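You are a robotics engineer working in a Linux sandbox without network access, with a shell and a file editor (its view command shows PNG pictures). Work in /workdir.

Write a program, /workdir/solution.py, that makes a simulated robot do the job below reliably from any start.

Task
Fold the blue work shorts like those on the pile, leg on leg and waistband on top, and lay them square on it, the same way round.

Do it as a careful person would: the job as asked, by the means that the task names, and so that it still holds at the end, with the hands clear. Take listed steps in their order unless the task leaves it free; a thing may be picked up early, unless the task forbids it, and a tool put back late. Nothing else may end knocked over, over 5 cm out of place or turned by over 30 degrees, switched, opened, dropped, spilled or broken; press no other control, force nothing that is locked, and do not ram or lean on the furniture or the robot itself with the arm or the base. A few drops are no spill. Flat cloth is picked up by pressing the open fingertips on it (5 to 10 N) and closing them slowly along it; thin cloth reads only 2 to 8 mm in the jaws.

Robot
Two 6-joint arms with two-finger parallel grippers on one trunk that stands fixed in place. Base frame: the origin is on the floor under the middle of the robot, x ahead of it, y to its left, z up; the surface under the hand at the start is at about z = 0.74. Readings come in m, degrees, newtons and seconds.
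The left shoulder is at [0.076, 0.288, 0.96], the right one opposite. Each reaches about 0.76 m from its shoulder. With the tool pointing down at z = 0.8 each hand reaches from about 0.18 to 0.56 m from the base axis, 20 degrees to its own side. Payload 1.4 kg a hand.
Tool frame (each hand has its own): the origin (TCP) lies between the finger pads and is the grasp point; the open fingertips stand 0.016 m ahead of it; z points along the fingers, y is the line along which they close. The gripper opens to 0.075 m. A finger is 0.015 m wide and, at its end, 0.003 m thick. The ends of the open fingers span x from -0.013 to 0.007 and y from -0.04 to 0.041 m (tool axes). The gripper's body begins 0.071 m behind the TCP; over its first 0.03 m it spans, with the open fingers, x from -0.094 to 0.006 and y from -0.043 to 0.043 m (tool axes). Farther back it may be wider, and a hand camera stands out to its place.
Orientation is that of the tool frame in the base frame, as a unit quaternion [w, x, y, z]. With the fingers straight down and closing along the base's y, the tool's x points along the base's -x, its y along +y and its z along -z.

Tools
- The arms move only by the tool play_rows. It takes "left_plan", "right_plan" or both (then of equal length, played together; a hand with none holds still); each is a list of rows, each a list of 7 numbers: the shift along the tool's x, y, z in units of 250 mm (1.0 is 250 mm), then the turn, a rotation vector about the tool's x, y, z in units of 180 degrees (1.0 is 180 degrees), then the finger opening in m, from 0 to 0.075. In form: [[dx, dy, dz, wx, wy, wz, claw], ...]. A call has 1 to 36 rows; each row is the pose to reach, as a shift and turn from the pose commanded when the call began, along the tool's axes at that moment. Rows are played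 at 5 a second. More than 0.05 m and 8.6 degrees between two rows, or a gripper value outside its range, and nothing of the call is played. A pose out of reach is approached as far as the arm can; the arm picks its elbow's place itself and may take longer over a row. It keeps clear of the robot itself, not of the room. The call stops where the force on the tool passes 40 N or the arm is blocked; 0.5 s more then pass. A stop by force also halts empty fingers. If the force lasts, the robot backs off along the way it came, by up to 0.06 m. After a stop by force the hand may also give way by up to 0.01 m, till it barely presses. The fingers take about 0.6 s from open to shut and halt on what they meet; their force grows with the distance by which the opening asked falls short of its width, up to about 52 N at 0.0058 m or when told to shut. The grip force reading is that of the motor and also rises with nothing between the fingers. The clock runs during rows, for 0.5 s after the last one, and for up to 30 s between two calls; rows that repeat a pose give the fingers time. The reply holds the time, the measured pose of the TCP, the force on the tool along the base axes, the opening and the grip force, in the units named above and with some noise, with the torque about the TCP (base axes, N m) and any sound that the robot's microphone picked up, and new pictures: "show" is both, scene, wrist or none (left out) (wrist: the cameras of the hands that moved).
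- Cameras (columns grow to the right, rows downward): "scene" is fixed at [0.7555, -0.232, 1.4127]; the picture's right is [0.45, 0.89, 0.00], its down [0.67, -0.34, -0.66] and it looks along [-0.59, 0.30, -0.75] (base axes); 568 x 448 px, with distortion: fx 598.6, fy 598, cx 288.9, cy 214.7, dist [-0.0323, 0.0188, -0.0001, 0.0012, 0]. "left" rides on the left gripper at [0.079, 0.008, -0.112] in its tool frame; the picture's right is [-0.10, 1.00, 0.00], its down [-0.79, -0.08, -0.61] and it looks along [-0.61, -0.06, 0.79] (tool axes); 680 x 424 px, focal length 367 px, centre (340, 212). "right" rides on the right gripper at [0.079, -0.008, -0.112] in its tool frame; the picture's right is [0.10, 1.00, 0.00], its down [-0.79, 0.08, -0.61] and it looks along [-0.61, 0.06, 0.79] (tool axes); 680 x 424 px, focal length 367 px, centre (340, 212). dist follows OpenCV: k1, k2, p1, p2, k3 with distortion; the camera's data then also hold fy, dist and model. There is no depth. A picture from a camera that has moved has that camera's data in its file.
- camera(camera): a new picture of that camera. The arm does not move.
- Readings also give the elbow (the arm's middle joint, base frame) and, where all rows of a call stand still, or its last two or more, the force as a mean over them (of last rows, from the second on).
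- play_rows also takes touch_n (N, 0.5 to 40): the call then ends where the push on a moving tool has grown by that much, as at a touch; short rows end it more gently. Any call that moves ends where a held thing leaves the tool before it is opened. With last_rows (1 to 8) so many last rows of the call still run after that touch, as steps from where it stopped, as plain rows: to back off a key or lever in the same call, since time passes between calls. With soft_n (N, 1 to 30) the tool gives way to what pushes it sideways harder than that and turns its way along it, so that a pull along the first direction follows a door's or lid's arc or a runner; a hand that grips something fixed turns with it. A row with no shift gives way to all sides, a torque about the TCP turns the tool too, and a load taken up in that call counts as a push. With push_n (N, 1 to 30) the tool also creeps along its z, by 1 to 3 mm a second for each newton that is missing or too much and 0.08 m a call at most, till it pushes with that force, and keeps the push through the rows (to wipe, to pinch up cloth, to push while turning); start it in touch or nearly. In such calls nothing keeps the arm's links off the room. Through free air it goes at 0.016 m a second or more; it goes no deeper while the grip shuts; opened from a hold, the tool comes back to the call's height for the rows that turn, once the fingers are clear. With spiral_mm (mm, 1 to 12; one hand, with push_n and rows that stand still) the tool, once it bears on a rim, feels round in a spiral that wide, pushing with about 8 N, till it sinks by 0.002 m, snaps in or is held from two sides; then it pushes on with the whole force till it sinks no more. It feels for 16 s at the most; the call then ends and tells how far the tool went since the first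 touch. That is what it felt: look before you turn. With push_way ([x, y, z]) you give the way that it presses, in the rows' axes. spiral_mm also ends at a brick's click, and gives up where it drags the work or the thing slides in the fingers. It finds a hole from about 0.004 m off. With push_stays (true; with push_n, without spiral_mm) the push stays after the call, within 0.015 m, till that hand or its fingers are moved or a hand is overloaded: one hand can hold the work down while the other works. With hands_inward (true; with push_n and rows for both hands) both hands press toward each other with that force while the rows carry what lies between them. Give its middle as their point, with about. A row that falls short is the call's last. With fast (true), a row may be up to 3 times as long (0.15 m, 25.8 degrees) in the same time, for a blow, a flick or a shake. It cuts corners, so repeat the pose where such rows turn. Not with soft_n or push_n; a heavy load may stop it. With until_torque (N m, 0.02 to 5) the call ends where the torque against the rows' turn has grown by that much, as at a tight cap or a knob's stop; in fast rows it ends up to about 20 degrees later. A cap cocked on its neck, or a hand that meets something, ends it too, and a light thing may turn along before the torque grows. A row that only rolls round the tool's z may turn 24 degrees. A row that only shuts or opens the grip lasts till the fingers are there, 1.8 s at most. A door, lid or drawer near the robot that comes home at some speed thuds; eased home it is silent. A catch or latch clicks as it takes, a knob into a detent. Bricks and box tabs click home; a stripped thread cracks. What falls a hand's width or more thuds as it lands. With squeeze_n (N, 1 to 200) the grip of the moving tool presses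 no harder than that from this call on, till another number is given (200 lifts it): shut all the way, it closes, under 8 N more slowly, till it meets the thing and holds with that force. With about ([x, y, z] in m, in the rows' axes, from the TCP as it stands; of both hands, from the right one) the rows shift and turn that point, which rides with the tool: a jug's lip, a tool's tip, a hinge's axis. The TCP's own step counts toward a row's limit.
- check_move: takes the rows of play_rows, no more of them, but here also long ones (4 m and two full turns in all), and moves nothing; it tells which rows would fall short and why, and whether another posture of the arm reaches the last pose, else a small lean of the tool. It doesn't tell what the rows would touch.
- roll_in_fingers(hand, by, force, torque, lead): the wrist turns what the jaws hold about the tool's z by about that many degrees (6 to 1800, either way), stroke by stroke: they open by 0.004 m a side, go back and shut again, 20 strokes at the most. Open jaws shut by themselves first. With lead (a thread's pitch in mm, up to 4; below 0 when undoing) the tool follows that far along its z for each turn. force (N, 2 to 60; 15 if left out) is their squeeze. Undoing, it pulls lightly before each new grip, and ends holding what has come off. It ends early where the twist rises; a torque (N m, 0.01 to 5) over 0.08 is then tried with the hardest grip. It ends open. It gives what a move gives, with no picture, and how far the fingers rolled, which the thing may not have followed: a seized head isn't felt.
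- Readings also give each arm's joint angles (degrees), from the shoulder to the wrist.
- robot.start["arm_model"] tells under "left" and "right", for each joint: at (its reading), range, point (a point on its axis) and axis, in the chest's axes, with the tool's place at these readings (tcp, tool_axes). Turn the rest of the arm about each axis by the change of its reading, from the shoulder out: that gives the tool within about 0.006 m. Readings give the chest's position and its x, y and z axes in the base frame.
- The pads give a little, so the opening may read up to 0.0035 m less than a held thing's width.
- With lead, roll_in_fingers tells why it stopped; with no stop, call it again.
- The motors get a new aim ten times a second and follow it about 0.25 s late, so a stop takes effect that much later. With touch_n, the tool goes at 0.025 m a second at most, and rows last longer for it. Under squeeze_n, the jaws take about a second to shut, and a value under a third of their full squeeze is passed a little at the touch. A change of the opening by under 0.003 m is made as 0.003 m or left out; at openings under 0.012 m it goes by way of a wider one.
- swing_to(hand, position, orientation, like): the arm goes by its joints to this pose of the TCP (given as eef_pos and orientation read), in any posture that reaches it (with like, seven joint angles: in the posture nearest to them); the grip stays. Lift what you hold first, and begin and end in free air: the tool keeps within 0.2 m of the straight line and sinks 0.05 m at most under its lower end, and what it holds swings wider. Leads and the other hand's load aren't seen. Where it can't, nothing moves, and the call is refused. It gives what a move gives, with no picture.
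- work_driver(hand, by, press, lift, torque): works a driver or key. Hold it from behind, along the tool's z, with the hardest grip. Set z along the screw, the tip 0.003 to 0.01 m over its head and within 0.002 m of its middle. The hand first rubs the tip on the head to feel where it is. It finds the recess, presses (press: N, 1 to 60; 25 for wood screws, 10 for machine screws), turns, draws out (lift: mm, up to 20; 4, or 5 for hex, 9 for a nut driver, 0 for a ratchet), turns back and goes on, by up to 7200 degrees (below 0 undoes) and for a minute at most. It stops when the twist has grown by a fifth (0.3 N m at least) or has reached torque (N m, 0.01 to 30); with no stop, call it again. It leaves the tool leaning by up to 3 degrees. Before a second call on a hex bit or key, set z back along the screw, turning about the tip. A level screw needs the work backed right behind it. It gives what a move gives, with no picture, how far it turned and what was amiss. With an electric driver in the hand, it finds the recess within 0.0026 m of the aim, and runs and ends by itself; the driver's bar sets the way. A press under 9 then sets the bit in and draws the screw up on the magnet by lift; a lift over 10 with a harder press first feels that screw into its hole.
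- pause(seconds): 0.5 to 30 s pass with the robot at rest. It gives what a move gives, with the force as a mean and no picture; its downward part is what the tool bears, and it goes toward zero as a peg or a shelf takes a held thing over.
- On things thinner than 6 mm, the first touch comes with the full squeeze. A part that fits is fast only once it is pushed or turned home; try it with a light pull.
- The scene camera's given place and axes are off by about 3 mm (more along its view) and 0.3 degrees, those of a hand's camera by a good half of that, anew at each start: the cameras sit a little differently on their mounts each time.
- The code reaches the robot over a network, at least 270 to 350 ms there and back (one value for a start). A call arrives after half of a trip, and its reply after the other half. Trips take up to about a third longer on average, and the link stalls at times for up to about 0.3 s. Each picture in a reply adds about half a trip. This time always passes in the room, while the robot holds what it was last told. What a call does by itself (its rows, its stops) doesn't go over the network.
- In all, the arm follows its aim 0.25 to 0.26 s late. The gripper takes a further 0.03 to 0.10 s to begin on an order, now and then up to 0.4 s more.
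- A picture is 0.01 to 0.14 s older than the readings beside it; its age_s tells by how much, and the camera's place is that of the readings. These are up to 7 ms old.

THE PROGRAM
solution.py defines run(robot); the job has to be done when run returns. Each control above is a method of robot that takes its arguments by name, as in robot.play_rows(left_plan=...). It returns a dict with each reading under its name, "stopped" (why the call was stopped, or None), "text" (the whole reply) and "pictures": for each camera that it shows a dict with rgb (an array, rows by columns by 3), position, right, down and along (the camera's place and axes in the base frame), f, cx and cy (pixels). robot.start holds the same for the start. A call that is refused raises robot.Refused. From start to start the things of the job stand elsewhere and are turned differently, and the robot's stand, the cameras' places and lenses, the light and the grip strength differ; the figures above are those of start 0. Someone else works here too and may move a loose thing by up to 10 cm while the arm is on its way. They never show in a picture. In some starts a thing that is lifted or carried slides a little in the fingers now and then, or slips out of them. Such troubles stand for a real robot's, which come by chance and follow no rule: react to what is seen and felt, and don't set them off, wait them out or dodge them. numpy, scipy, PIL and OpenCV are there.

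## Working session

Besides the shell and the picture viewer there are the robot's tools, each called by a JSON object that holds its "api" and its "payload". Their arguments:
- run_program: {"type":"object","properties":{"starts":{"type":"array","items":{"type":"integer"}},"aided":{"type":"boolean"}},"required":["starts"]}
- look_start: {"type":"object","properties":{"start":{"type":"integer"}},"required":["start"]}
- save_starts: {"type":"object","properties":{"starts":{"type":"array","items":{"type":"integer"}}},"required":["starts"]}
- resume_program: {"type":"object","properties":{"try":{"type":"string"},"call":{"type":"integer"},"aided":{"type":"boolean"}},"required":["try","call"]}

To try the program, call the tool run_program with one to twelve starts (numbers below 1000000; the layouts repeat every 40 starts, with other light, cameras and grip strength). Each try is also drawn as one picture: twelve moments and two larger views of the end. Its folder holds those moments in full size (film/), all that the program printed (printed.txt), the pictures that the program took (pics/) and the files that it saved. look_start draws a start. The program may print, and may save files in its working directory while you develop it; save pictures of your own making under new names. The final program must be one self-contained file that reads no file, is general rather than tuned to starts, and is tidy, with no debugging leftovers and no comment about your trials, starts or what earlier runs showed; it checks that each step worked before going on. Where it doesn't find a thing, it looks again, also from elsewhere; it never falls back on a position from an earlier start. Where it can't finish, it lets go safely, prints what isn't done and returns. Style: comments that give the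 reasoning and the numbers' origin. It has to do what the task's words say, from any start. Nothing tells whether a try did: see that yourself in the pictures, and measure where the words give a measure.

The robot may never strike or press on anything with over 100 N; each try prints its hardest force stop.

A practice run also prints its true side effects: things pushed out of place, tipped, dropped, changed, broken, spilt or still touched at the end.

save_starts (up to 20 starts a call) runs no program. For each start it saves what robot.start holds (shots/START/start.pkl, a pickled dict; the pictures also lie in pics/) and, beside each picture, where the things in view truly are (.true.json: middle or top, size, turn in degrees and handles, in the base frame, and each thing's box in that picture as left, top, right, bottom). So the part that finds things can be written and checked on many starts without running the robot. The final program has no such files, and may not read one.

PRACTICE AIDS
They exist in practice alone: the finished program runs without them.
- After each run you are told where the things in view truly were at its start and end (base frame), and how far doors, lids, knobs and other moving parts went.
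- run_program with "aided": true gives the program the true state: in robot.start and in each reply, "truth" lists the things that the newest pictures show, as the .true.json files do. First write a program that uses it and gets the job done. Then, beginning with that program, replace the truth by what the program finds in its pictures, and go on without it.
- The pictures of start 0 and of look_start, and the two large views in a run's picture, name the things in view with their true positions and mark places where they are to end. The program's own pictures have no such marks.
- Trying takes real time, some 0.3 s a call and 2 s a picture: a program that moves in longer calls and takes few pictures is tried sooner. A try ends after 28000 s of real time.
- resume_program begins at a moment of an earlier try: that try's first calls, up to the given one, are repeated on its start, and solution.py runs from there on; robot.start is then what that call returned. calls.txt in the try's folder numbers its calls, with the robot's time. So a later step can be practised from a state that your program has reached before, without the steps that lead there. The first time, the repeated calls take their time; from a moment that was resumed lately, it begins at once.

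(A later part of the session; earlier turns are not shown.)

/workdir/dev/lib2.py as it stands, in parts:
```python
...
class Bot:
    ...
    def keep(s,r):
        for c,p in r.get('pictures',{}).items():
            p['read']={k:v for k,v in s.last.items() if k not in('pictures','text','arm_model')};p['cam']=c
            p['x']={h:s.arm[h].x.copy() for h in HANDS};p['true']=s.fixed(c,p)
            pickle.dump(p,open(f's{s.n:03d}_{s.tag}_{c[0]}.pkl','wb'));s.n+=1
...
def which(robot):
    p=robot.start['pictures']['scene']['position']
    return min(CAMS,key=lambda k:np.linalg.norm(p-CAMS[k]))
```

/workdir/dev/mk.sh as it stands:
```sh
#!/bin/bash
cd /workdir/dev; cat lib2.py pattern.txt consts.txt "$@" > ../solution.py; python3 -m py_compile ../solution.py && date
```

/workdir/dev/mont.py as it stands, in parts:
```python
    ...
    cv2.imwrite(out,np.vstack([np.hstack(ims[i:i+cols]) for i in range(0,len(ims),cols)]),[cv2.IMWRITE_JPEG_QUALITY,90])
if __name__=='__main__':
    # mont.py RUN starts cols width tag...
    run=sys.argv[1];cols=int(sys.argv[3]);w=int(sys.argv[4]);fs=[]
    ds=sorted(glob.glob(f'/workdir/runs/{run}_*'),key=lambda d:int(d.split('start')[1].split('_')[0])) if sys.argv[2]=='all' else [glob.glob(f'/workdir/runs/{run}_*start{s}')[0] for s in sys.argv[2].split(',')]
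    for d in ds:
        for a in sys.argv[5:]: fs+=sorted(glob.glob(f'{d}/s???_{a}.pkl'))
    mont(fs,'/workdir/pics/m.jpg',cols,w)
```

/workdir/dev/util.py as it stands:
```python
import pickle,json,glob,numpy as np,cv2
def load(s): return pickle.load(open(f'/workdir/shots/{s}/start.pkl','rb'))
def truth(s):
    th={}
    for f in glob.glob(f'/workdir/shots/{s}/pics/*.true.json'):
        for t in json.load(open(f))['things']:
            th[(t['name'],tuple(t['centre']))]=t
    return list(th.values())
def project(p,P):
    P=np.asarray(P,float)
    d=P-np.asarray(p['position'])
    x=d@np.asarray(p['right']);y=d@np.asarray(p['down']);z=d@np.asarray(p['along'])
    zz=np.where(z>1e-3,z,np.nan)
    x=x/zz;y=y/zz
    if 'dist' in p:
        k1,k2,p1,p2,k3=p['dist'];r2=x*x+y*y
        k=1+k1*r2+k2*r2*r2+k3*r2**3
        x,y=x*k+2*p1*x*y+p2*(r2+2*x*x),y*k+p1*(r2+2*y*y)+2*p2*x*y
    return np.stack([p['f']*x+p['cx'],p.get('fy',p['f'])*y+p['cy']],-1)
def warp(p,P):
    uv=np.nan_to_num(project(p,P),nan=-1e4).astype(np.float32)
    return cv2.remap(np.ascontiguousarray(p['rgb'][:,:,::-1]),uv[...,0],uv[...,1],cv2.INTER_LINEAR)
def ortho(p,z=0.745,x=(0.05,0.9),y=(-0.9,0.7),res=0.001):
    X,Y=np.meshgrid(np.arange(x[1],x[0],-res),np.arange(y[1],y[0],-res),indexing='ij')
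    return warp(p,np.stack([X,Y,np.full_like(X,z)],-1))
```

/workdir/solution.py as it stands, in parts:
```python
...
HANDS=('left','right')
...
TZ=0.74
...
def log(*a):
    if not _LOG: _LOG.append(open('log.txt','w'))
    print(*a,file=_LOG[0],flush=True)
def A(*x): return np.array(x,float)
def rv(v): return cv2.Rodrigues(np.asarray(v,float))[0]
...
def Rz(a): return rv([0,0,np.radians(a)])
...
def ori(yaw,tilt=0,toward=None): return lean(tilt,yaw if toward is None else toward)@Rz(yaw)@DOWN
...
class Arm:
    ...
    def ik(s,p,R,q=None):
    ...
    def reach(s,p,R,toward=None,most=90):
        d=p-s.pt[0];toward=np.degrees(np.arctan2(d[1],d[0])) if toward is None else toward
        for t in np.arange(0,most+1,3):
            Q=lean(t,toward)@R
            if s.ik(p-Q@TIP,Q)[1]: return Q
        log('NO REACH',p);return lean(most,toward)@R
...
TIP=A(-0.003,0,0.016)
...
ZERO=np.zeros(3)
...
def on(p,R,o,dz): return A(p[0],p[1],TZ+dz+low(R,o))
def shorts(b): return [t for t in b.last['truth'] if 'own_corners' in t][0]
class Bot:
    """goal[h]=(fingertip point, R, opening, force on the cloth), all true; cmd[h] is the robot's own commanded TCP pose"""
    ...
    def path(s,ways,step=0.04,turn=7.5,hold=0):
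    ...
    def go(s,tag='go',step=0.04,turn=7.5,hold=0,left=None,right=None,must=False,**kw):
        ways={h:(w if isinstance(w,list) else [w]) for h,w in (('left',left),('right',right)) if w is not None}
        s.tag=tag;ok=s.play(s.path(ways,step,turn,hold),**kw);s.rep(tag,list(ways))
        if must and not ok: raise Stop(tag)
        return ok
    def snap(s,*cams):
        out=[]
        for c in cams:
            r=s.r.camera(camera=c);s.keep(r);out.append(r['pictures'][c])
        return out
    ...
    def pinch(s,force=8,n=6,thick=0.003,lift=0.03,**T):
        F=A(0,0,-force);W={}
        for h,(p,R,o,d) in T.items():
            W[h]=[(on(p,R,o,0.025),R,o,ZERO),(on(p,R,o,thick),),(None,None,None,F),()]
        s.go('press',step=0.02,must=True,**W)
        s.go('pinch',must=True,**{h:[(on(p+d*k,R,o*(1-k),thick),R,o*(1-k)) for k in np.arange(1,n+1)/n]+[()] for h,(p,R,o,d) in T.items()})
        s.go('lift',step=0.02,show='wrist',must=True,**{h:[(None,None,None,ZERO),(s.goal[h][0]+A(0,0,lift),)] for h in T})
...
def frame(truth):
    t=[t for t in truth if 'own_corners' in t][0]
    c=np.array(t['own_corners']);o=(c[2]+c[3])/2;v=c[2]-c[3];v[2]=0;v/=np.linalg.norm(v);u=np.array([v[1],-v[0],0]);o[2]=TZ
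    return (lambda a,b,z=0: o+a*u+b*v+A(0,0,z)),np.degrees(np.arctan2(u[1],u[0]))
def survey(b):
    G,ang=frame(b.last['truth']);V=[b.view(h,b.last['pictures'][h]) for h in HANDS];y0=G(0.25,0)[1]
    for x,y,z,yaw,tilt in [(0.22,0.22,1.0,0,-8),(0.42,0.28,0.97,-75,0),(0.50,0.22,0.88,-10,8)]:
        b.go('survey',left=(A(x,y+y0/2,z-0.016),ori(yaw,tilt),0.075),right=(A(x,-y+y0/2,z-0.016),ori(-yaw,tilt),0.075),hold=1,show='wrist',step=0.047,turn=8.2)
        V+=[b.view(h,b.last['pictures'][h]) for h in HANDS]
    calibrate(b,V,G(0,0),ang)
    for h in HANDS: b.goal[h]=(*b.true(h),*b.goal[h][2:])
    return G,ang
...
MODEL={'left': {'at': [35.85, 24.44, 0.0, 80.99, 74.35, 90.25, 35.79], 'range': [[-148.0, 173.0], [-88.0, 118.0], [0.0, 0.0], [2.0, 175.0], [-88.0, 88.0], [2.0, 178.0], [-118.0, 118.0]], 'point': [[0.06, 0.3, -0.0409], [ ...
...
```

```bash
cd /workdir/dev; cat > ov.py <<'E'
import sys,glob,pickle,cv2,numpy as np
from util import project
def fingers(p):
    im=p['rgb'].astype(float);t=(im[...,2]-im[...,0])/(im.sum(2)*2/3+8)
    return ((np.abs(t)<0.1)&(im.max(2)<95)).astype(np.uint8)
def ov(files,x=(0.12,0.86),y=(-0.45,0.45),res=0.002,z=0.748):
    X,Y=np.meshgrid(np.arange(x[1],x[0],-res),np.arange(y[1],y[0],-res),indexing='ij');P=np.stack([X,Y,np.full_like(X,z)],-1)
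    best=np.zeros(X.shape);out=np.zeros(X.shape+(3,),np.uint8)
    for f in files:
        p=pickle.load(open(f,'rb'));t=p['true'];uv=np.nan_to_num(project(t,P),nan=-1e4).astype(np.float32)
        im=cv2.remap(np.ascontiguousarray(p['rgb'][:,:,::-1]),uv[...,0],uv[...,1],cv2.INTER_LINEAR)
        m=cv2.dilate(cv2.morphologyEx(fingers(p),cv2.MORPH_OPEN,np.ones((5,5))),np.ones((7,7)))
        ok=cv2.remap((1-0.95*m).astype(np.float32),uv[...,0],uv[...,1],cv2.INTER_NEAREST)
        d=P-t['position'];r=np.linalg.norm(d,axis=-1);w=ok*t['f']*np.abs(d[...,2])/r**2
        k=w>best;out[k]=im[k];best[k]=w[k]
    for v in np.arange(-1,1.01,0.1):
        r=int((x[1]-v)/res);c=int((y[1]-v)/res)
        if 0<=r<out.shape[0]: out[r,:8]=255;cv2.putText(out,f'{v:.1f}',(9,r+4),0,0.35,(0,0,255),1)
        if 0<=c<out.shape[1]: out[-8:,c]=255;cv2.putText(out,f'{v:.1f}',(c-10,out.shape[0]-10),0,0.35,(0,0,255),1)
    return out
def dirs(run,which):
    ds=sorted(glob.glob(f'/workdir/runs/{run}_*'),key=lambda d:int(d.split('start')[1].split('_')[0]))
    return ds if which=='all' else [glob.glob(f'/workdir/runs/{run}_*start{s}')[0] for s in which.split(',')]
def grid(ims,cols,out='/workdir/pics/m.jpg'):
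    h=max(i.shape[0] for i in ims);w=max(i.shape[1] for i in ims);ims=[np.pad(i,((0,h-i.shape[0]+2),(0,w-i.shape[1]+2),(0,0))) for i in ims]
    while len(ims)%cols: ims.append(ims[0]*0)
    cv2.imwrite(out,np.vstack([np.hstack(ims[i:i+cols]) for i in range(0,len(ims),cols)]),[cv2.IMWRITE_JPEG_QUALITY,90])
if __name__=='__main__':
    # ov.py RUN starts cols x0,x1,y0,y1,res[,z] tag...
    a=list(map(float,sys.argv[4].split(',')));ims=[]
    for d in dirs(sys.argv[1],sys.argv[2]):
        for tag in sys.argv[5:]:
            fs=sorted(glob.glob(f'{d}/s???_{tag}_?.pkl' if '_' not in tag else f'{d}/s???_{tag}.pkl'));im=ov(fs,a[0:2],a[2:4],*a[4:])
            im=np.clip(255*(im/255.)**0.8,0,255).astype(np.uint8)
            cv2.putText(im,d.split('start')[1]+' '+tag,(30,14),0,0.5,(0,255,255),1,cv2.LINE_AA);ims.append(im)
    grid(ims,int(sys.argv[3]))
E
python3 ov.py 008 all 4 0.18,0.86,-0.36,0.42,0.002 half; for s in 0 7; do grep -A1 -E "corners|STOP|\] (slide|pinch|lift|high|fold|relL|hang) " ../runs/008_start$s/log.txt | grep -v '^--' | cut -c1-200; done; grep -h corners ../runs/008_*/log.txt
```

```text
[14.2|52] slide |l [612 268 739] e[-8 -2 -7] r2 F[4 0 2] g60.0 q[ 3 71 42 49 89 4] |r [587 -27 747] e[-3 -7 -1] r1 F[-7 -5 4] g60.0 q[ 30 71 44 40 105 28]
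[15.6|62] up |l [619 269 777] e[-1 -1 -6] r0 F[-4 1 -1] g60.0 q[ 2 70 36 54 89 4] |r [589 -25 779] e[-1 -5 -6] r1 F[4 4 0] g60.0 q[ 30 69 41 44 105 28]
corners [ 0.768 -0.25   0.744  0.748  0.376  0.742  0.274  0.237  0.745  0.302 -0.156  0.75 ]
[19.0|67] over |l [296 220 789] e[-1 3 -2] r0 F[-2 2 0] g40.1 q[ 14 21 123 40 86 19] |r [ 362 -328 949] e[ 2 2 -1] r0 F[0 0 0] g75.0 q[ 0 7 99 73 86 -79]
[23.9|97] pinch |l [301 203 739] e[ 2 5 -5] r1 F[0 1 4] g6.1 q[ 17 30 124 29 87 22]
     T HR(770 -249 744) HL(739 381 742) WL(278 212 743) WR(292 -147 750) N(282 46 742) top 0.757 open 0.99
[25.7|113] lift |l [301 200 770] e[ 2 3 -4] r1 F[ 0 0 -1] g4.6 q[ 17 25 122 35 87 23]
     T HR(770 -249 744) HL(733 384 743) WL(279 209 772) WR(292 -147 750) N(282 44 742) top 0.786 open 0.99
[30.1|150] fold |l [ 325 -107 756] e[4 2 2] r1 F[-3 3 0] g4.6 q[51 69 43 68 84 56]
     T HR(771 -249 744) HL(498 316 743) WL(306 -95 760) WR(292 -148 750) N(282 41 750) top 0.775 open 0.74
[33.2|176] relL |l [ 324 -155 815] e[ 0 4 -9] r1 F[-2 3 -2] g29.6 q[54 62 43 64 82 59]
     T HR(771 -249 744) HL(493 312 742) WL(310 -129 771) WR(292 -148 749) N(282 41 750) top 0.771 open 0.73
[54.2|310] pinch |l [318 23 741] e[-5 8 -8] r3 F[0 1 7] g8.2 q[ 31 36 120 16 68 100] |r [336 -98 747] e[-1 -2 -2] r1 F[0 0 7] g2.7 q[ 19 39 114 30 68 72]
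     T HR(771 -248 744) HL(486 300 745) WL(322 -113 756) WR(296 -141 749) N(299 39 743) top 0.766 open 0.72
[55.8|333] lift |l [324 15 776] e[ 0 1 -3] r0 F[ 1 0 -2] g3.6 q[ 31 31 119 20 67 100] |r [335 -96 776] e[-1 0 -3] r1 F[ 2 1 -2] g2.5 q[ 19 34 114 35 68 72]
     T HR(772 -248 744) HL(485 299 745) WL(320 -115 781) WR(293 -145 749) N(301 30 773) top 0.793 open 0.72
[62.0|383] hang |l [ 517 56 1199] e[ -3 -2 -21] r4 F[-2 0 -2] g3.0 q[24 3 81 23 89 66] |r [ 515 -55 1211] e[-5 3 -9] r2 F[-1 0 -1] g2.5 q[25 4 81 23 92 66]
     T HR(533 -7 742) HL(578 54 807) WL(496 -68 1203) WR(455 109 1020) N(497 57 1178) top 1.227 open 0.12
[13.7|51] slide |l [610 154 741] e[-10 4 -6] r2 F[-3 1 4] g60.0 q[15 70 45 46 94 14] |r [ 579 -137 742] e[-11 3 -4] r2 F[4 2 3] g60.2 q[17 70 46 50 94 16]
[15.5|66] up |l [618 151 780] e[-2 1 -5] r1 F[ 6 -1 -1] g60.0 q[15 68 42 50 94 14] |r [ 588 -137 779] e[-2 3 -5] r1 F[1 1 0] g60.2 q[17 68 42 55 94 16]
corners [ 0.753 -0.35   0.742  0.756  0.277  0.743  0.282  0.166  0.745  0.276 -0.227  0.75 ]
[19.1|71] over |l [312 -31 791] e[3 0 0] r0 F[ 1 -1 0] g73.9 q[46 49 75 61 84 46] |r [ 362 -327 948] e[ 2 3 -2] r0 F[ 1 0 -1] g75.0 q[ -1 7 100 73 84 -81]
[30.8|176] pinch |l [311 -32 741] e[ 2 -1 -3] r1 F[0 1 6] g8.2 q[46 54 77 54 85 46]
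     T HR(731 -358 743) HL(738 281 743) WL(268 130 745) WR(265 -193 750) N(283 -34 770) top 0.774 open 0.97
[33.0|197] lift |l [311 -31 768] e[ 2 0 -6] r0 F[ 0 1 -2] g4.8 q[46 52 76 58 84 46]
     T HR(727 -358 743) HL(734 281 743) WL(266 123 745) WR(263 -187 750) N(283 -33 795) top 0.799 open 0.96
[35.7|215] high |l [348 -78 937] e[ 0 3 -13] r2 F[ 5 -5 -1] g4.8 q[47 47 45 81 84 46]
     T HR(689 -337 744) HL(622 248 744) WL(305 -77 775) WR(317 -88 776) N(313 -76 961) top 0.968 open 0.67
[39.5|248] fold |l [317 131 759] e[ 5 -8 3] r2 F[ 0 -2 1] g4.8 q[ 27 34 111 40 85 26]
     T HR(576 -326 744) HL(626 249 742) WL(271 -13 742) WR(213 8 749) N(287 130 788) top 0.792 open 0.68
[42.6|272] relL |l [311 189 822] e[-2 0 -4] r0 F[ 0 0 -1] g29.8 q[ 19 22 112 53 86 18]
     T HR(576 -326 743) HL(626 249 743) WL(270 -14 741) WR(211 6 748) N(295 161 764) top 0.776 open 0.69
[63.4|389] pinch |l [326 128 744] e[ 0 2 -5] r1 F[0 0 5] g7.5 q[ 14 39 115 35 67 60] |r [303 26 744] e[-3 -3 -5] r1 F[-2 -1 9] g1.9 q[ 40 36 120 13 70 112]
     T HR(573 -318 746) HL(626 249 742) WL(280 -8 742) WR(229 9 757) N(320 152 743) top 0.77 open 0.67
[65.5|414] lift |l [325 124 776] e[-1 -1 -3] r0 F[ 1 0 -1] g3.7 q[ 14 34 114 40 66 60] |r [303 29 776] e[-3 0 -3] r1 F[ 0 0 -1] g1.9 q[ 40 31 120 17 70 113]
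     T HR(573 -318 746) HL(626 249 742) WL(275 -11 741) WR(226 17 763) N(324 147 769) top 0.796 open 0.67
[71.8|472] hang |l [ 513 51 1203] e[ -7 -1 -24] r4 F[-2 -1 -3] g3.4 q[26 8 71 37 94 58] |r [ 513 -49 1199] e[ -7 2 -14] r3 F[-1 1 0] g1.8 q[24 1 90 15 88 71]
     T HR(532 -124 779) HL(581 153 742) WL(484 12 1052) WR(479 -51 1130) N(505 72 1209) top 1.226 open 0.15
corners [ 0.768 -0.25   0.744  0.748  0.376  0.742  0.274  0.237  0.745  0.302 -0.156  0.75 ]
corners [ 0.761 -0.342  0.742  0.759  0.283  0.744  0.286  0.168  0.745  0.281 -0.226  0.75 ]
corners [ 0.755 -0.349  0.742  0.756  0.28   0.743  0.28   0.166  0.745  0.278 -0.226  0.75 ]
corners [ 0.758 -0.35   0.743  0.754  0.282  0.744  0.281  0.163  0.745  0.281 -0.23   0.75 ]
corners [ 0.759 -0.252  0.744  0.757  0.385  0.742  0.28   0.256  0.745  0.296 -0.138  0.75 ]
corners [ 0.773 -0.237  0.744  0.725  0.375  0.742  0.258  0.216  0.745  0.315 -0.171  0.75 ]
corners [ 0.752 -0.251  0.744  0.743  0.385  0.742  0.269  0.248  0.745  0.294 -0.142  0.75 ]
corners [ 0.753 -0.35   0.742  0.756  0.277  0.743  0.282  0.166  0.745  0.276 -0.227  0.75 ]
```

View /workdir/pics/m.jpg

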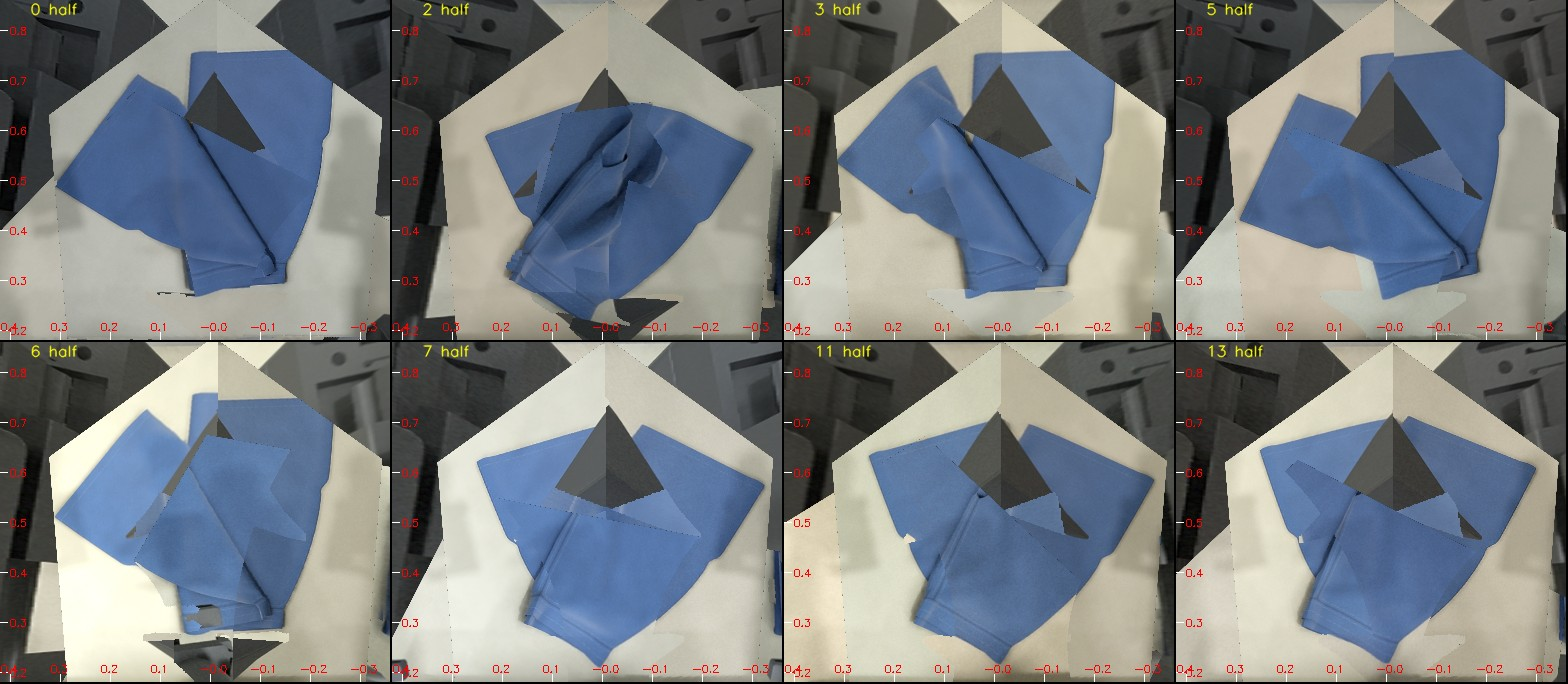

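```bash
cd /workdir/dev; python3 ov.py 008 3,0,11,5 4 0.0,1.0,-0.2,1.0,0.003,0.74 survey; python3 - <<'E'
import cv2,numpy as np
from ov import grid
from util import *
a=cv2.imread('/workdir/pics/m.jpg')
ims=[]
for s in (3,0,13,15):
    p=load(s)['pictures']['scene'];im=ortho(p,0.74,(0,1.0),(-0.2,1.0),0.003)
    for v in np.arange(0,1,0.1): c=int((1-v)/0.003);im[-8:,c]=255;cv2.putText(im,f'{v:.1f}',(c-10,im.shape[0]-10),0,0.35,(0,0,255),1)
    ims.append(im)
grid(ims,4,'/tmp/b.jpg');b=cv2.imread('/tmp/b.jpg');w=min(a.shape[1],b.shape[1]);cv2.imwrite('/workdir/pics/m.jpg',np.vstack([a[:,:w],b[:,:w]]))
E
```

```text
(no output)
```

View /workdir/pics/m.jpg

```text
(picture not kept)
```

```bash
cd /workdir; python3 - <<'E'
import sys;sys.path.insert(0,'/workdir')
from solution import *
arm={h:Arm(MODEL[h],A(0,0,0.96)) for h in HANDS}
def t(h,p,R,tag=''):
    q,ok=arm[h].ik(A(*p)-R@TIP,R);print(tag,np.round(p,2),ok,np.degrees(q).round())
print('scoop left')
for az in (-90,-70,-50):
  for p in ((0.3,0.1,0.745),(0.23,0.25,0.745)):
    R=ori(az-90,50,az);t('left',p,R,f'az{az} start')
R=ori(-160,50,-70)
for p,k,az in (((0.3,0.1,1.0),70,-80),((0.45,0.1,0.9),120,-90),((0.56,0.1,0.76),150,-90),((0.56,0.1,0.76),180,-90),((0.56,0.0,0.76),150,-90)):
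    t('left',p,ori(az-90,50,az)@rv([0,0,-np.radians(k)]),f'k{k}')
print('hem')
for tl in (30,40):
  t('left',(0.42,0.49,0.745),ori(55,tl),'pinch')
for p in ((0.655,-0.03,0.755),(0.655,-0.06,0.755),(0.63,-0.03,0.755)):
  for tl in (45,50,55,60): t('left',p,ori(-8,tl,-28),f'end{tl}')
t('left',(0.53,0.2,1.03),ori(25,45,0),'top')
print('waist')
t('left',(0.228,0.43,0.745),ori(0,-15));t('left',(0.228,0.25,0.85),ori(0,-15));t('left',(0.228,0.07,0.75),ori(0,-15))
E
```

```text
scoop left
az-90 start [0.3  0.1  0.74] False [  18.   31.  159.  -30.   43. -115.]
az-90 start [0.23 0.25 0.74] False [ -25.   14.  164.   28.   46. -115.]
az-70 start [0.3  0.1  0.74] False [  28.   40.  168.  -71.   59. -115.]
az-70 start [0.23 0.25 0.74] False [ -31.   21.  172.   -5.   39. -115.]
az-50 start [0.3  0.1  0.74] False [ 45.  46. 171. -85.  86. -93.]
az-50 start [0.23 0.25 0.74] False [ -31.   56.  172.  -71.   37. -115.]
k70 [0.3 0.1 1. ] True [ 23. -19. 123.  43.  50. -64.]
k120 [0.45 0.1  0.9 ] True [ 11.  32.  88.  47.  41. -43.]
k150 [0.56 0.1  0.76] False [  8.  80.  35.  58.  41. -18.]
k180 [0.56 0.1  0.76] False [ 6. 84. 35. 61. 40. 10.]
k150 [0.56 0.   0.76] False [18. 84. 35. 51. 43. -3.]
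hem
pinch [0.42 0.49 0.74] True [-24.  33. 121.   0. 105.  28.]
pinch [0.42 0.49 0.74] True [-21.  31. 130. -17. 111.  27.]
end45 [ 0.66 -0.03  0.76] True [28. 79. 36. 20. 90. 20.]
end50 [ 0.66 -0.03  0.76] True [28. 73. 51.  6. 90. 20.]
end55 [ 0.66 -0.03  0.76] True [28. 70. 61. -6. 90. 20.]
end60 [ 0.66 -0.03  0.76] True [ 28.  69.  68. -17.  90.  20.]
end45 [ 0.66 -0.06  0.76] False [30. 84. 35. 27. 92. 22.]
end50 [ 0.66 -0.06  0.76] True [30. 79. 39. 12. 92. 22.]
end55 [ 0.66 -0.06  0.76] True [30. 74. 52. -1. 92. 21.]
end60 [ 0.66 -0.06  0.76] True [ 31.  73.  60. -13.  92.  21.]
end45 [ 0.63 -0.03  0.76] True [29. 70. 54. 11. 91. 21.]
end50 [ 0.63 -0.03  0.76] True [29. 67. 64. -1. 91. 21.]
end55 [ 0.63 -0.03  0.76] True [ 29.  65.  72. -12.  91.  21.]
end60 [ 0.63 -0.03  0.76] True [ 29.  64.  78. -22.  91.  21.]
top [0.53 0.2  1.03] True [13. 12. 88. 36. 99. 34.]
waist
 [0.23 0.43 0.74] True [-27.  31. 127.  36.  97. -26.]
 [0.23 0.25 0.85] True [ 11.  10. 126.  59.  87.  11.]
 [0.23 0.07 0.75] True [ 42.  38. 112.  42.  80.  41.]
```

```bash
cd /workdir/dev; cat > e6.py <<'E'
def Gat(o,ang): 
    Q=Rz(ang);return lambda u,v,z=0: A(o[0],o[1],TZ+z)+Q@A(u,v,0)
def azim(b,h,p): d=p-b.arm[h].pt[0];return np.degrees(np.arctan2(d[1],d[0]))
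def slide(b,G,ang,o,ang2,pts,f=3,op=0.05,tag='slide'):
    n=4;W={h:[] for h in HANDS};o0=G(0,0);mid=np.mean(pts,0);c0=G(*mid);c1=Gat(o,ang2)(*mid)
    for k in np.arange(n+1)/n:
        Q=Rz(ang+(ang2-ang)*k)
        for h,uv in zip(HANDS,pts):
            p=c0+(c1-c0)*k+Q@A(*(uv-mid),0);a=azim(b,h,p)
            W[h].append((p,b.arm[h].reach(p+A(0,0,0.03),ori(a))))
    F=A(0,0,-f)
    b.go('overS',must=True,**{h:[(on(*w[0],op,0.06),w[0][1],op)] for h,w in W.items()})
    P={}
    for h,w in W.items():
        d=w[-1][0]-w[0][0];d/=np.linalg.norm(d)
        P[h]=[(on(*w[0],op,0.02),),(on(*w[0],op,0.004),),(None,None,None,F)]+[(on(p,R,op,0.004),R,op,F+0.3*f*d) for p,R in w]+[(None,None,None,F),(None,None,None,ZERO),(on(*w[-1],op,0.05),)]
    b.go(tag,step=0.025,must=True,**P);return Gat(o,ang2),ang2
PARK=dict(left=(A(0.3,0.42,0.95),ori(-75,3),0.075),right=(A(0.3,-0.42,0.95),ori(75,3),0.075))
def fold_corner(b,G,ang,inset=0.02,op=0.04,hgt=0.7,over=0.025):
    h='left' if G(0,0)[1]>-0.04 else 'right';other='left' if h=='right' else 'right';arm=b.arm[h]
    R=ori(ang,-20);p=G(0.022,0.196-inset)
    b.go('over',**{h:(on(p,R,op,0.05),R,op),other:PARK[other]},must=True)
    b.pinch(**{h:(p,R,op,G(0,-op/2)-G(0,0))})
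    r=0.196-inset-op/2-0.005
    W=[G(0.022,r*np.cos(a)-over*a/np.pi,0.014+hgt*r*np.sin(a)) for a in np.radians([30,60,90,120,150,180])]
    b.go('fold',step=0.03,**{h:[(p,arm.reach(p,R,-90)) for p in W]},must=True)
    p=b.goal[h][0];v=G(0,1)-G(0,0);R=arm.reach(p-0.05*v+A(0,0,0.05),R,-90)
    b.go('rel',step=0.025,must=True,**{h:[(p-0.012*v,None,0.03),(),(p-0.05*v+A(0,0,0.004),R),(p-0.05*v+A(0,0,0.07),)]})
def fold_hem(b,G,ang,hgt=0.9,op=0.04,u=0.455):
    c=np.array(shorts(b)['own_corners']);d=c[1]-c[2];a=np.degrees(np.arctan2(d[1],d[0]))-13.6
    p=c[1]+Rz(a)@A(u-0.48,-0.018,0);R=ori(a+4,35);arm=b.arm['left']
    b.go('overH',left=[(A(0.3,0.3,0.88),ori(20,10)),(on(p,R,op,0.05),R,op)],must=True)
    b.pinch(left=(p,R,op,Rz(a)@A(0,-op/2,0)),thick=0.002)
    s=b.goal['left'][0].copy();e=G(u,-0.29,0.014);s[2]=e[2];m=(s+e)/2;r=np.linalg.norm(e-s)/2;W=[]
    for k in np.arange(1,7)/6:
        p=m+(s-m)*np.cos(k*np.pi)+A(0,0,hgt*r*np.sin(k*np.pi));W.append((p,arm.reach(p,ori(a+4+(ang-8-a)*k,35))))
    b.go('hem',step=0.035,left=W,must=True)
    v=G(0,1)-G(0,0);R=arm.reach(e-0.04*v+A(0,0,0.03),ori(ang-4,35))
    b.go('relH',step=0.025,must=True,left=[(e-0.012*v,None,0.03),(),(e-0.04*v+A(0,0,0.004),R),(e-0.04*v+A(-0.01,0,0.07),)])
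def look(b,tag,x=0.36,y=0.0):
    b.go(tag,left=(A(x,y+0.28,0.95),ori(-70,3),0.075),right=(A(x,y-0.3,0.95),ori(70,3),0.075),show='both')
def scoop(b,h,e,a,tilt=50,op=0.04,depth=0.03,f=2.5,back=0.025,side=-90):
    R=ori(a+side,tilt,a);u=Rz(a)@A(1,0,0);n=R[:,1]*np.sign(R[2,1]);e=A(e[0],e[1],TZ)
    P=lambda d,o,z=0: e+d*u+n*(o/2+0.003)+A(0,0,z)
    F=A(0,0,-f)
    b.go('overC',must=True,**{h:[(P(-back,op,0.12),R,op),(P(-back,op,0.02),)]},show='wrist')
    b.go('scoop',step=0.012,must=True,show='wrist',**{h:[(P(-back,op),),(None,None,None,F),(None,None,None,F+0.6*f*u),(P(depth,op),),(None,None,None,F)]})
    b.go('shut',step=0.012,must=True,**{h:[(P(depth,op*k),R,op*k) for k in (0.75,0.5,0.25,0)]+[(),(None,None,None,ZERO),(P(depth,0,0.04),)]},show='wrist')
def band(b):
    t=shorts(b);c=np.array(t['own_corners']);n=np.array(t['neck']);v=n-c[3];v[2]=0;v/=np.linalg.norm(v);a=np.degrees(np.arctan2(-v[0],v[1]))+2
    return Gat(n,a),a
def pile(b):
    t=b.pile;return Gat(t['centre'],t['yaw']+90),t['yaw']+90
def zfold(b,a,gv):
    P,ap=pile(b);arm=b.arm['right'];p=b.goal['right'][0];u=Rz(a)@A(1,0,0);O=lambda a,t: ori(a-90,t,a)
    b.go('up',right=[(p+0.04*u+A(0,0,0.12),O(a,45)),(p+0.06*u+A(0,0,0.30),O(a,60)),(p+0.03*u+A(-0.0,-0.03,0.50),O(a-10,80))],show='both',hold=2,must=True);b.snap('left')
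    v=0.167-gv;z=0.034
    b.go('hang',right=(P(0.06,v,z+0.49),O(ap,80)),left=(A(0.42,0.12,1.02),ori(-90,30)),hold=5,show='both',must=True)
    def W(L): return [(P(u,v,z+zz),arm.reach(P(u,v,z+zz),O(ap,t),ap)) for u,zz,t in L]
    b.go('lay',step=0.03,right=W([(0.06,0.455,75),(-0.02,0.365,55),(-0.135,0.245,20)]),left=(A(0.42,0.0,0.98),ori(-90,15)),show='both',must=True)
    b.go('fold2',step=0.03,right=W([(-0.05,0.2,10),(0.06,0.1,0),(0.115,0.025,0)]),show='both',must=True);b.snap('left')
    R=W([(0.16,0.06,0)])[0][1]
    b.go('rel2',step=0.02,right=[(P(0.127,v,z+0.025),None,0.03),(),(P(0.16,v,z+0.03),R),(P(0.15,v,z+0.1),)],must=True)
    b.go('end',right=(P(-0.08,0,0.24),ori(ap-10,0),0.075),show='both');b.snap('left')
def run(robot):
    k=which(robot);b=Bot(robot);G,ang=survey(b)
    b.pile={0:dict(centre=[0.446,-0.565],yaw=-101),3:dict(centre=[0.398,-0.614],yaw=-81),5:dict(centre=[0.382,-0.572],yaw=-75),7:dict(centre=[0.412,-0.501],yaw=-89),
      11:dict(centre=[0.333,-0.494],yaw=-89),13:dict(centre=[0.4,-0.506],yaw=-89),6:dict(centre=[0.388,-0.521],yaw=-95),2:dict(centre=[0.376,-0.523],yaw=-94),9:dict(centre=[0.402,-0.512],yaw=-90)}[k]
    hem,gv,hold,S={0:(0,0.125,1,dict()),3:(0,0.10,0,dict()),5:(0,0.125,1,dict(tilt=58)),6:(0,0.11,1,dict(tilt=42)),9:(0,0.125,0,dict(tilt=55,depth=0.045)),
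       7:(dict(),0.125,1,dict()),11:(dict(hgt=0.6),0.10,0,dict(tilt=55)),13:(dict(u=0.44,hgt=1.0),0.125,1,dict(tilt=55,f=4)),2:(dict(hgt=0.75),0.11,1,dict(depth=0.04))}[k]
    try:
        if hem!=0: slide(b,G,ang,(0.205,0.25),0,[(0.27,0.19),(0.24,-0.2)]);G,ang=frame(b.last['truth']);log('at',G(0,0),ang)
        fold_corner(b,G,ang)
        if hem!=0: fold_hem(b,G,ang,**hem)
        look(b,'half',0.38,G(0,-0.05)[1]*0.6)
        slide(b,G,ang,(0.28,0.06),45,[(0.3,0.08),(0.14,-0.17)] if hem==0 else [(0.34,-0.07),(0.1,-0.16)],op=0.04,tag='turn')
        G,a=band(b);log('band',G(0,0),a);look(b,'turned',0.36,0.1)
        R=ori(-30,15,a-150);p=G(0.13,-0.06)
        if hold: b.go('hold',left=[(on(p,R,0.02,0.06),R,0.02),(on(p,R,0.02,0.005),),(None,None,None,A(0,0,-5))],must=True)
        scoop(b,'right',G(0.005,-gv),a,**S)
        if hold: b.go('unhold',left=[(None,None,None,ZERO),(on(p,R,0.02,0.1)+A(0,0.04,0),),(A(0.42,0.45,1.0),ori(-95,25),0.075)])
        zfold(b,a,gv)
    except Stop as e: log('stopped',e)
E
./mk.sh e6.py; cd /workdir; python3 - <<'E'
import sys;sys.path.insert(0,'/workdir')
from solution import *
arm={h:Arm(MODEL[h],A(0,0,0.96)) for h in HANDS}
def t(h,p,R,tag=''):
    q,ok=arm[h].ik(A(*p)-R@TIP,R);print(tag,np.round(p,2),ok,np.degrees(q).round())
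O=lambda a,t: ori(a-90,t,a)
G=Gat((0.28,0.06),45)
for tl in (42,50,58): t('right',G(-0.02,-0.12,0.01),O(45,tl))
t('right',G(0.08,-0.12,0.33),O(45,60));t('right',G(0.05,-0.14,0.54),O(35,80))
t('left',G(0.13,-0.06),ori(-30,15,-105))
for c,ap in (((0.446,-0.565),-11),((0.398,-0.614),9),((0.382,-0.572),15),((0.333,-0.494),1)):
    P=Gat(c,ap)
    for u,z,tl in ((0.06,0.49,80),(-0.02,0.365,55),(-0.135,0.245,20),(0.06,0.1,10),(0.16,0.06,30)): t('right',P(u,0.05,z+0.034),O(ap,tl))
E
```

```text
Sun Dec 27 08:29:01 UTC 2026
 [ 0.35 -0.04  0.75] True [ 32.  32. 146. -40.  81.  80.]
 [ 0.35 -0.04  0.75] True [ 31.  38. 151. -59.  79.  81.]
 [ 0.35 -0.04  0.75] True [ 30.  48. 154. -79.  78.  82.]
 [0.42 0.03 1.07] True [ 34.   1. 109.  11.  81.  85.]
 [ 0.41 -0.    1.28] True [35. -9. 89. 21. 90. 90.]
 [0.41 0.11 0.74] True [22. 50. 87. 41. 75. -7.]
 [ 0.51 -0.53  1.26] True [-41.   6.  77.  18.  61.  84.]
 [ 0.44 -0.51  1.14] True [-45.  -1.  89.  42.  62.  69.]
 [ 0.32 -0.49  1.02] True [-48.   0.  95.  69.  78.  54.]
 [ 0.51 -0.53  0.87] True [-32.  52.  52.  67.  86.  69.]
 [ 0.61 -0.55  0.83] True [-31.  58.  55.  38.  80.  73.]
 [ 0.45 -0.56  1.26] True [-56.  17.  61.  35.  27.  70.]
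 [ 0.37 -0.57  1.14] True [-63.  21.  59.  77.  39.  30.]
 [ 0.26 -0.59  1.02] True [-67.  20.  70.  84.  71.  15.]
 [ 0.45 -0.56  0.87] True [-40.  47.  60.  66.  83.  42.]
 [ 0.55 -0.54  0.83] True [-36.  52.  66.  40.  69.  49.]
 [ 0.43 -0.51  1.26] True [-55.  10.  68.  40.  22.  64.]
 [ 0.35 -0.53  1.14] True [-63.  16.  64.  83.  37.  20.]
 [ 0.24 -0.56  1.02] True [-68.  15.  77.  85.  70.   8.]
 [ 0.43 -0.51  0.87] True [-36.  36.  78.  59.  82.  39.]
 [ 0.52 -0.48  0.83] True [-32.  42.  84.  33.  68.  47.]
 [ 0.39 -0.44  1.26] True [-51. -17.  97.  26.  39.  78.]
 [ 0.31 -0.44  1.14] True [-61. -18. 100.  64.  44.  43.]
 [ 0.2  -0.45  1.02] True [-68. -16. 108.  80.  71.  22.]
 [ 0.39 -0.44  0.87] True [-32.  19. 104.  48.  85.  58.]
 [ 0.49 -0.44  0.83] True [-28.  28. 109.  17.  76.  64.]
```

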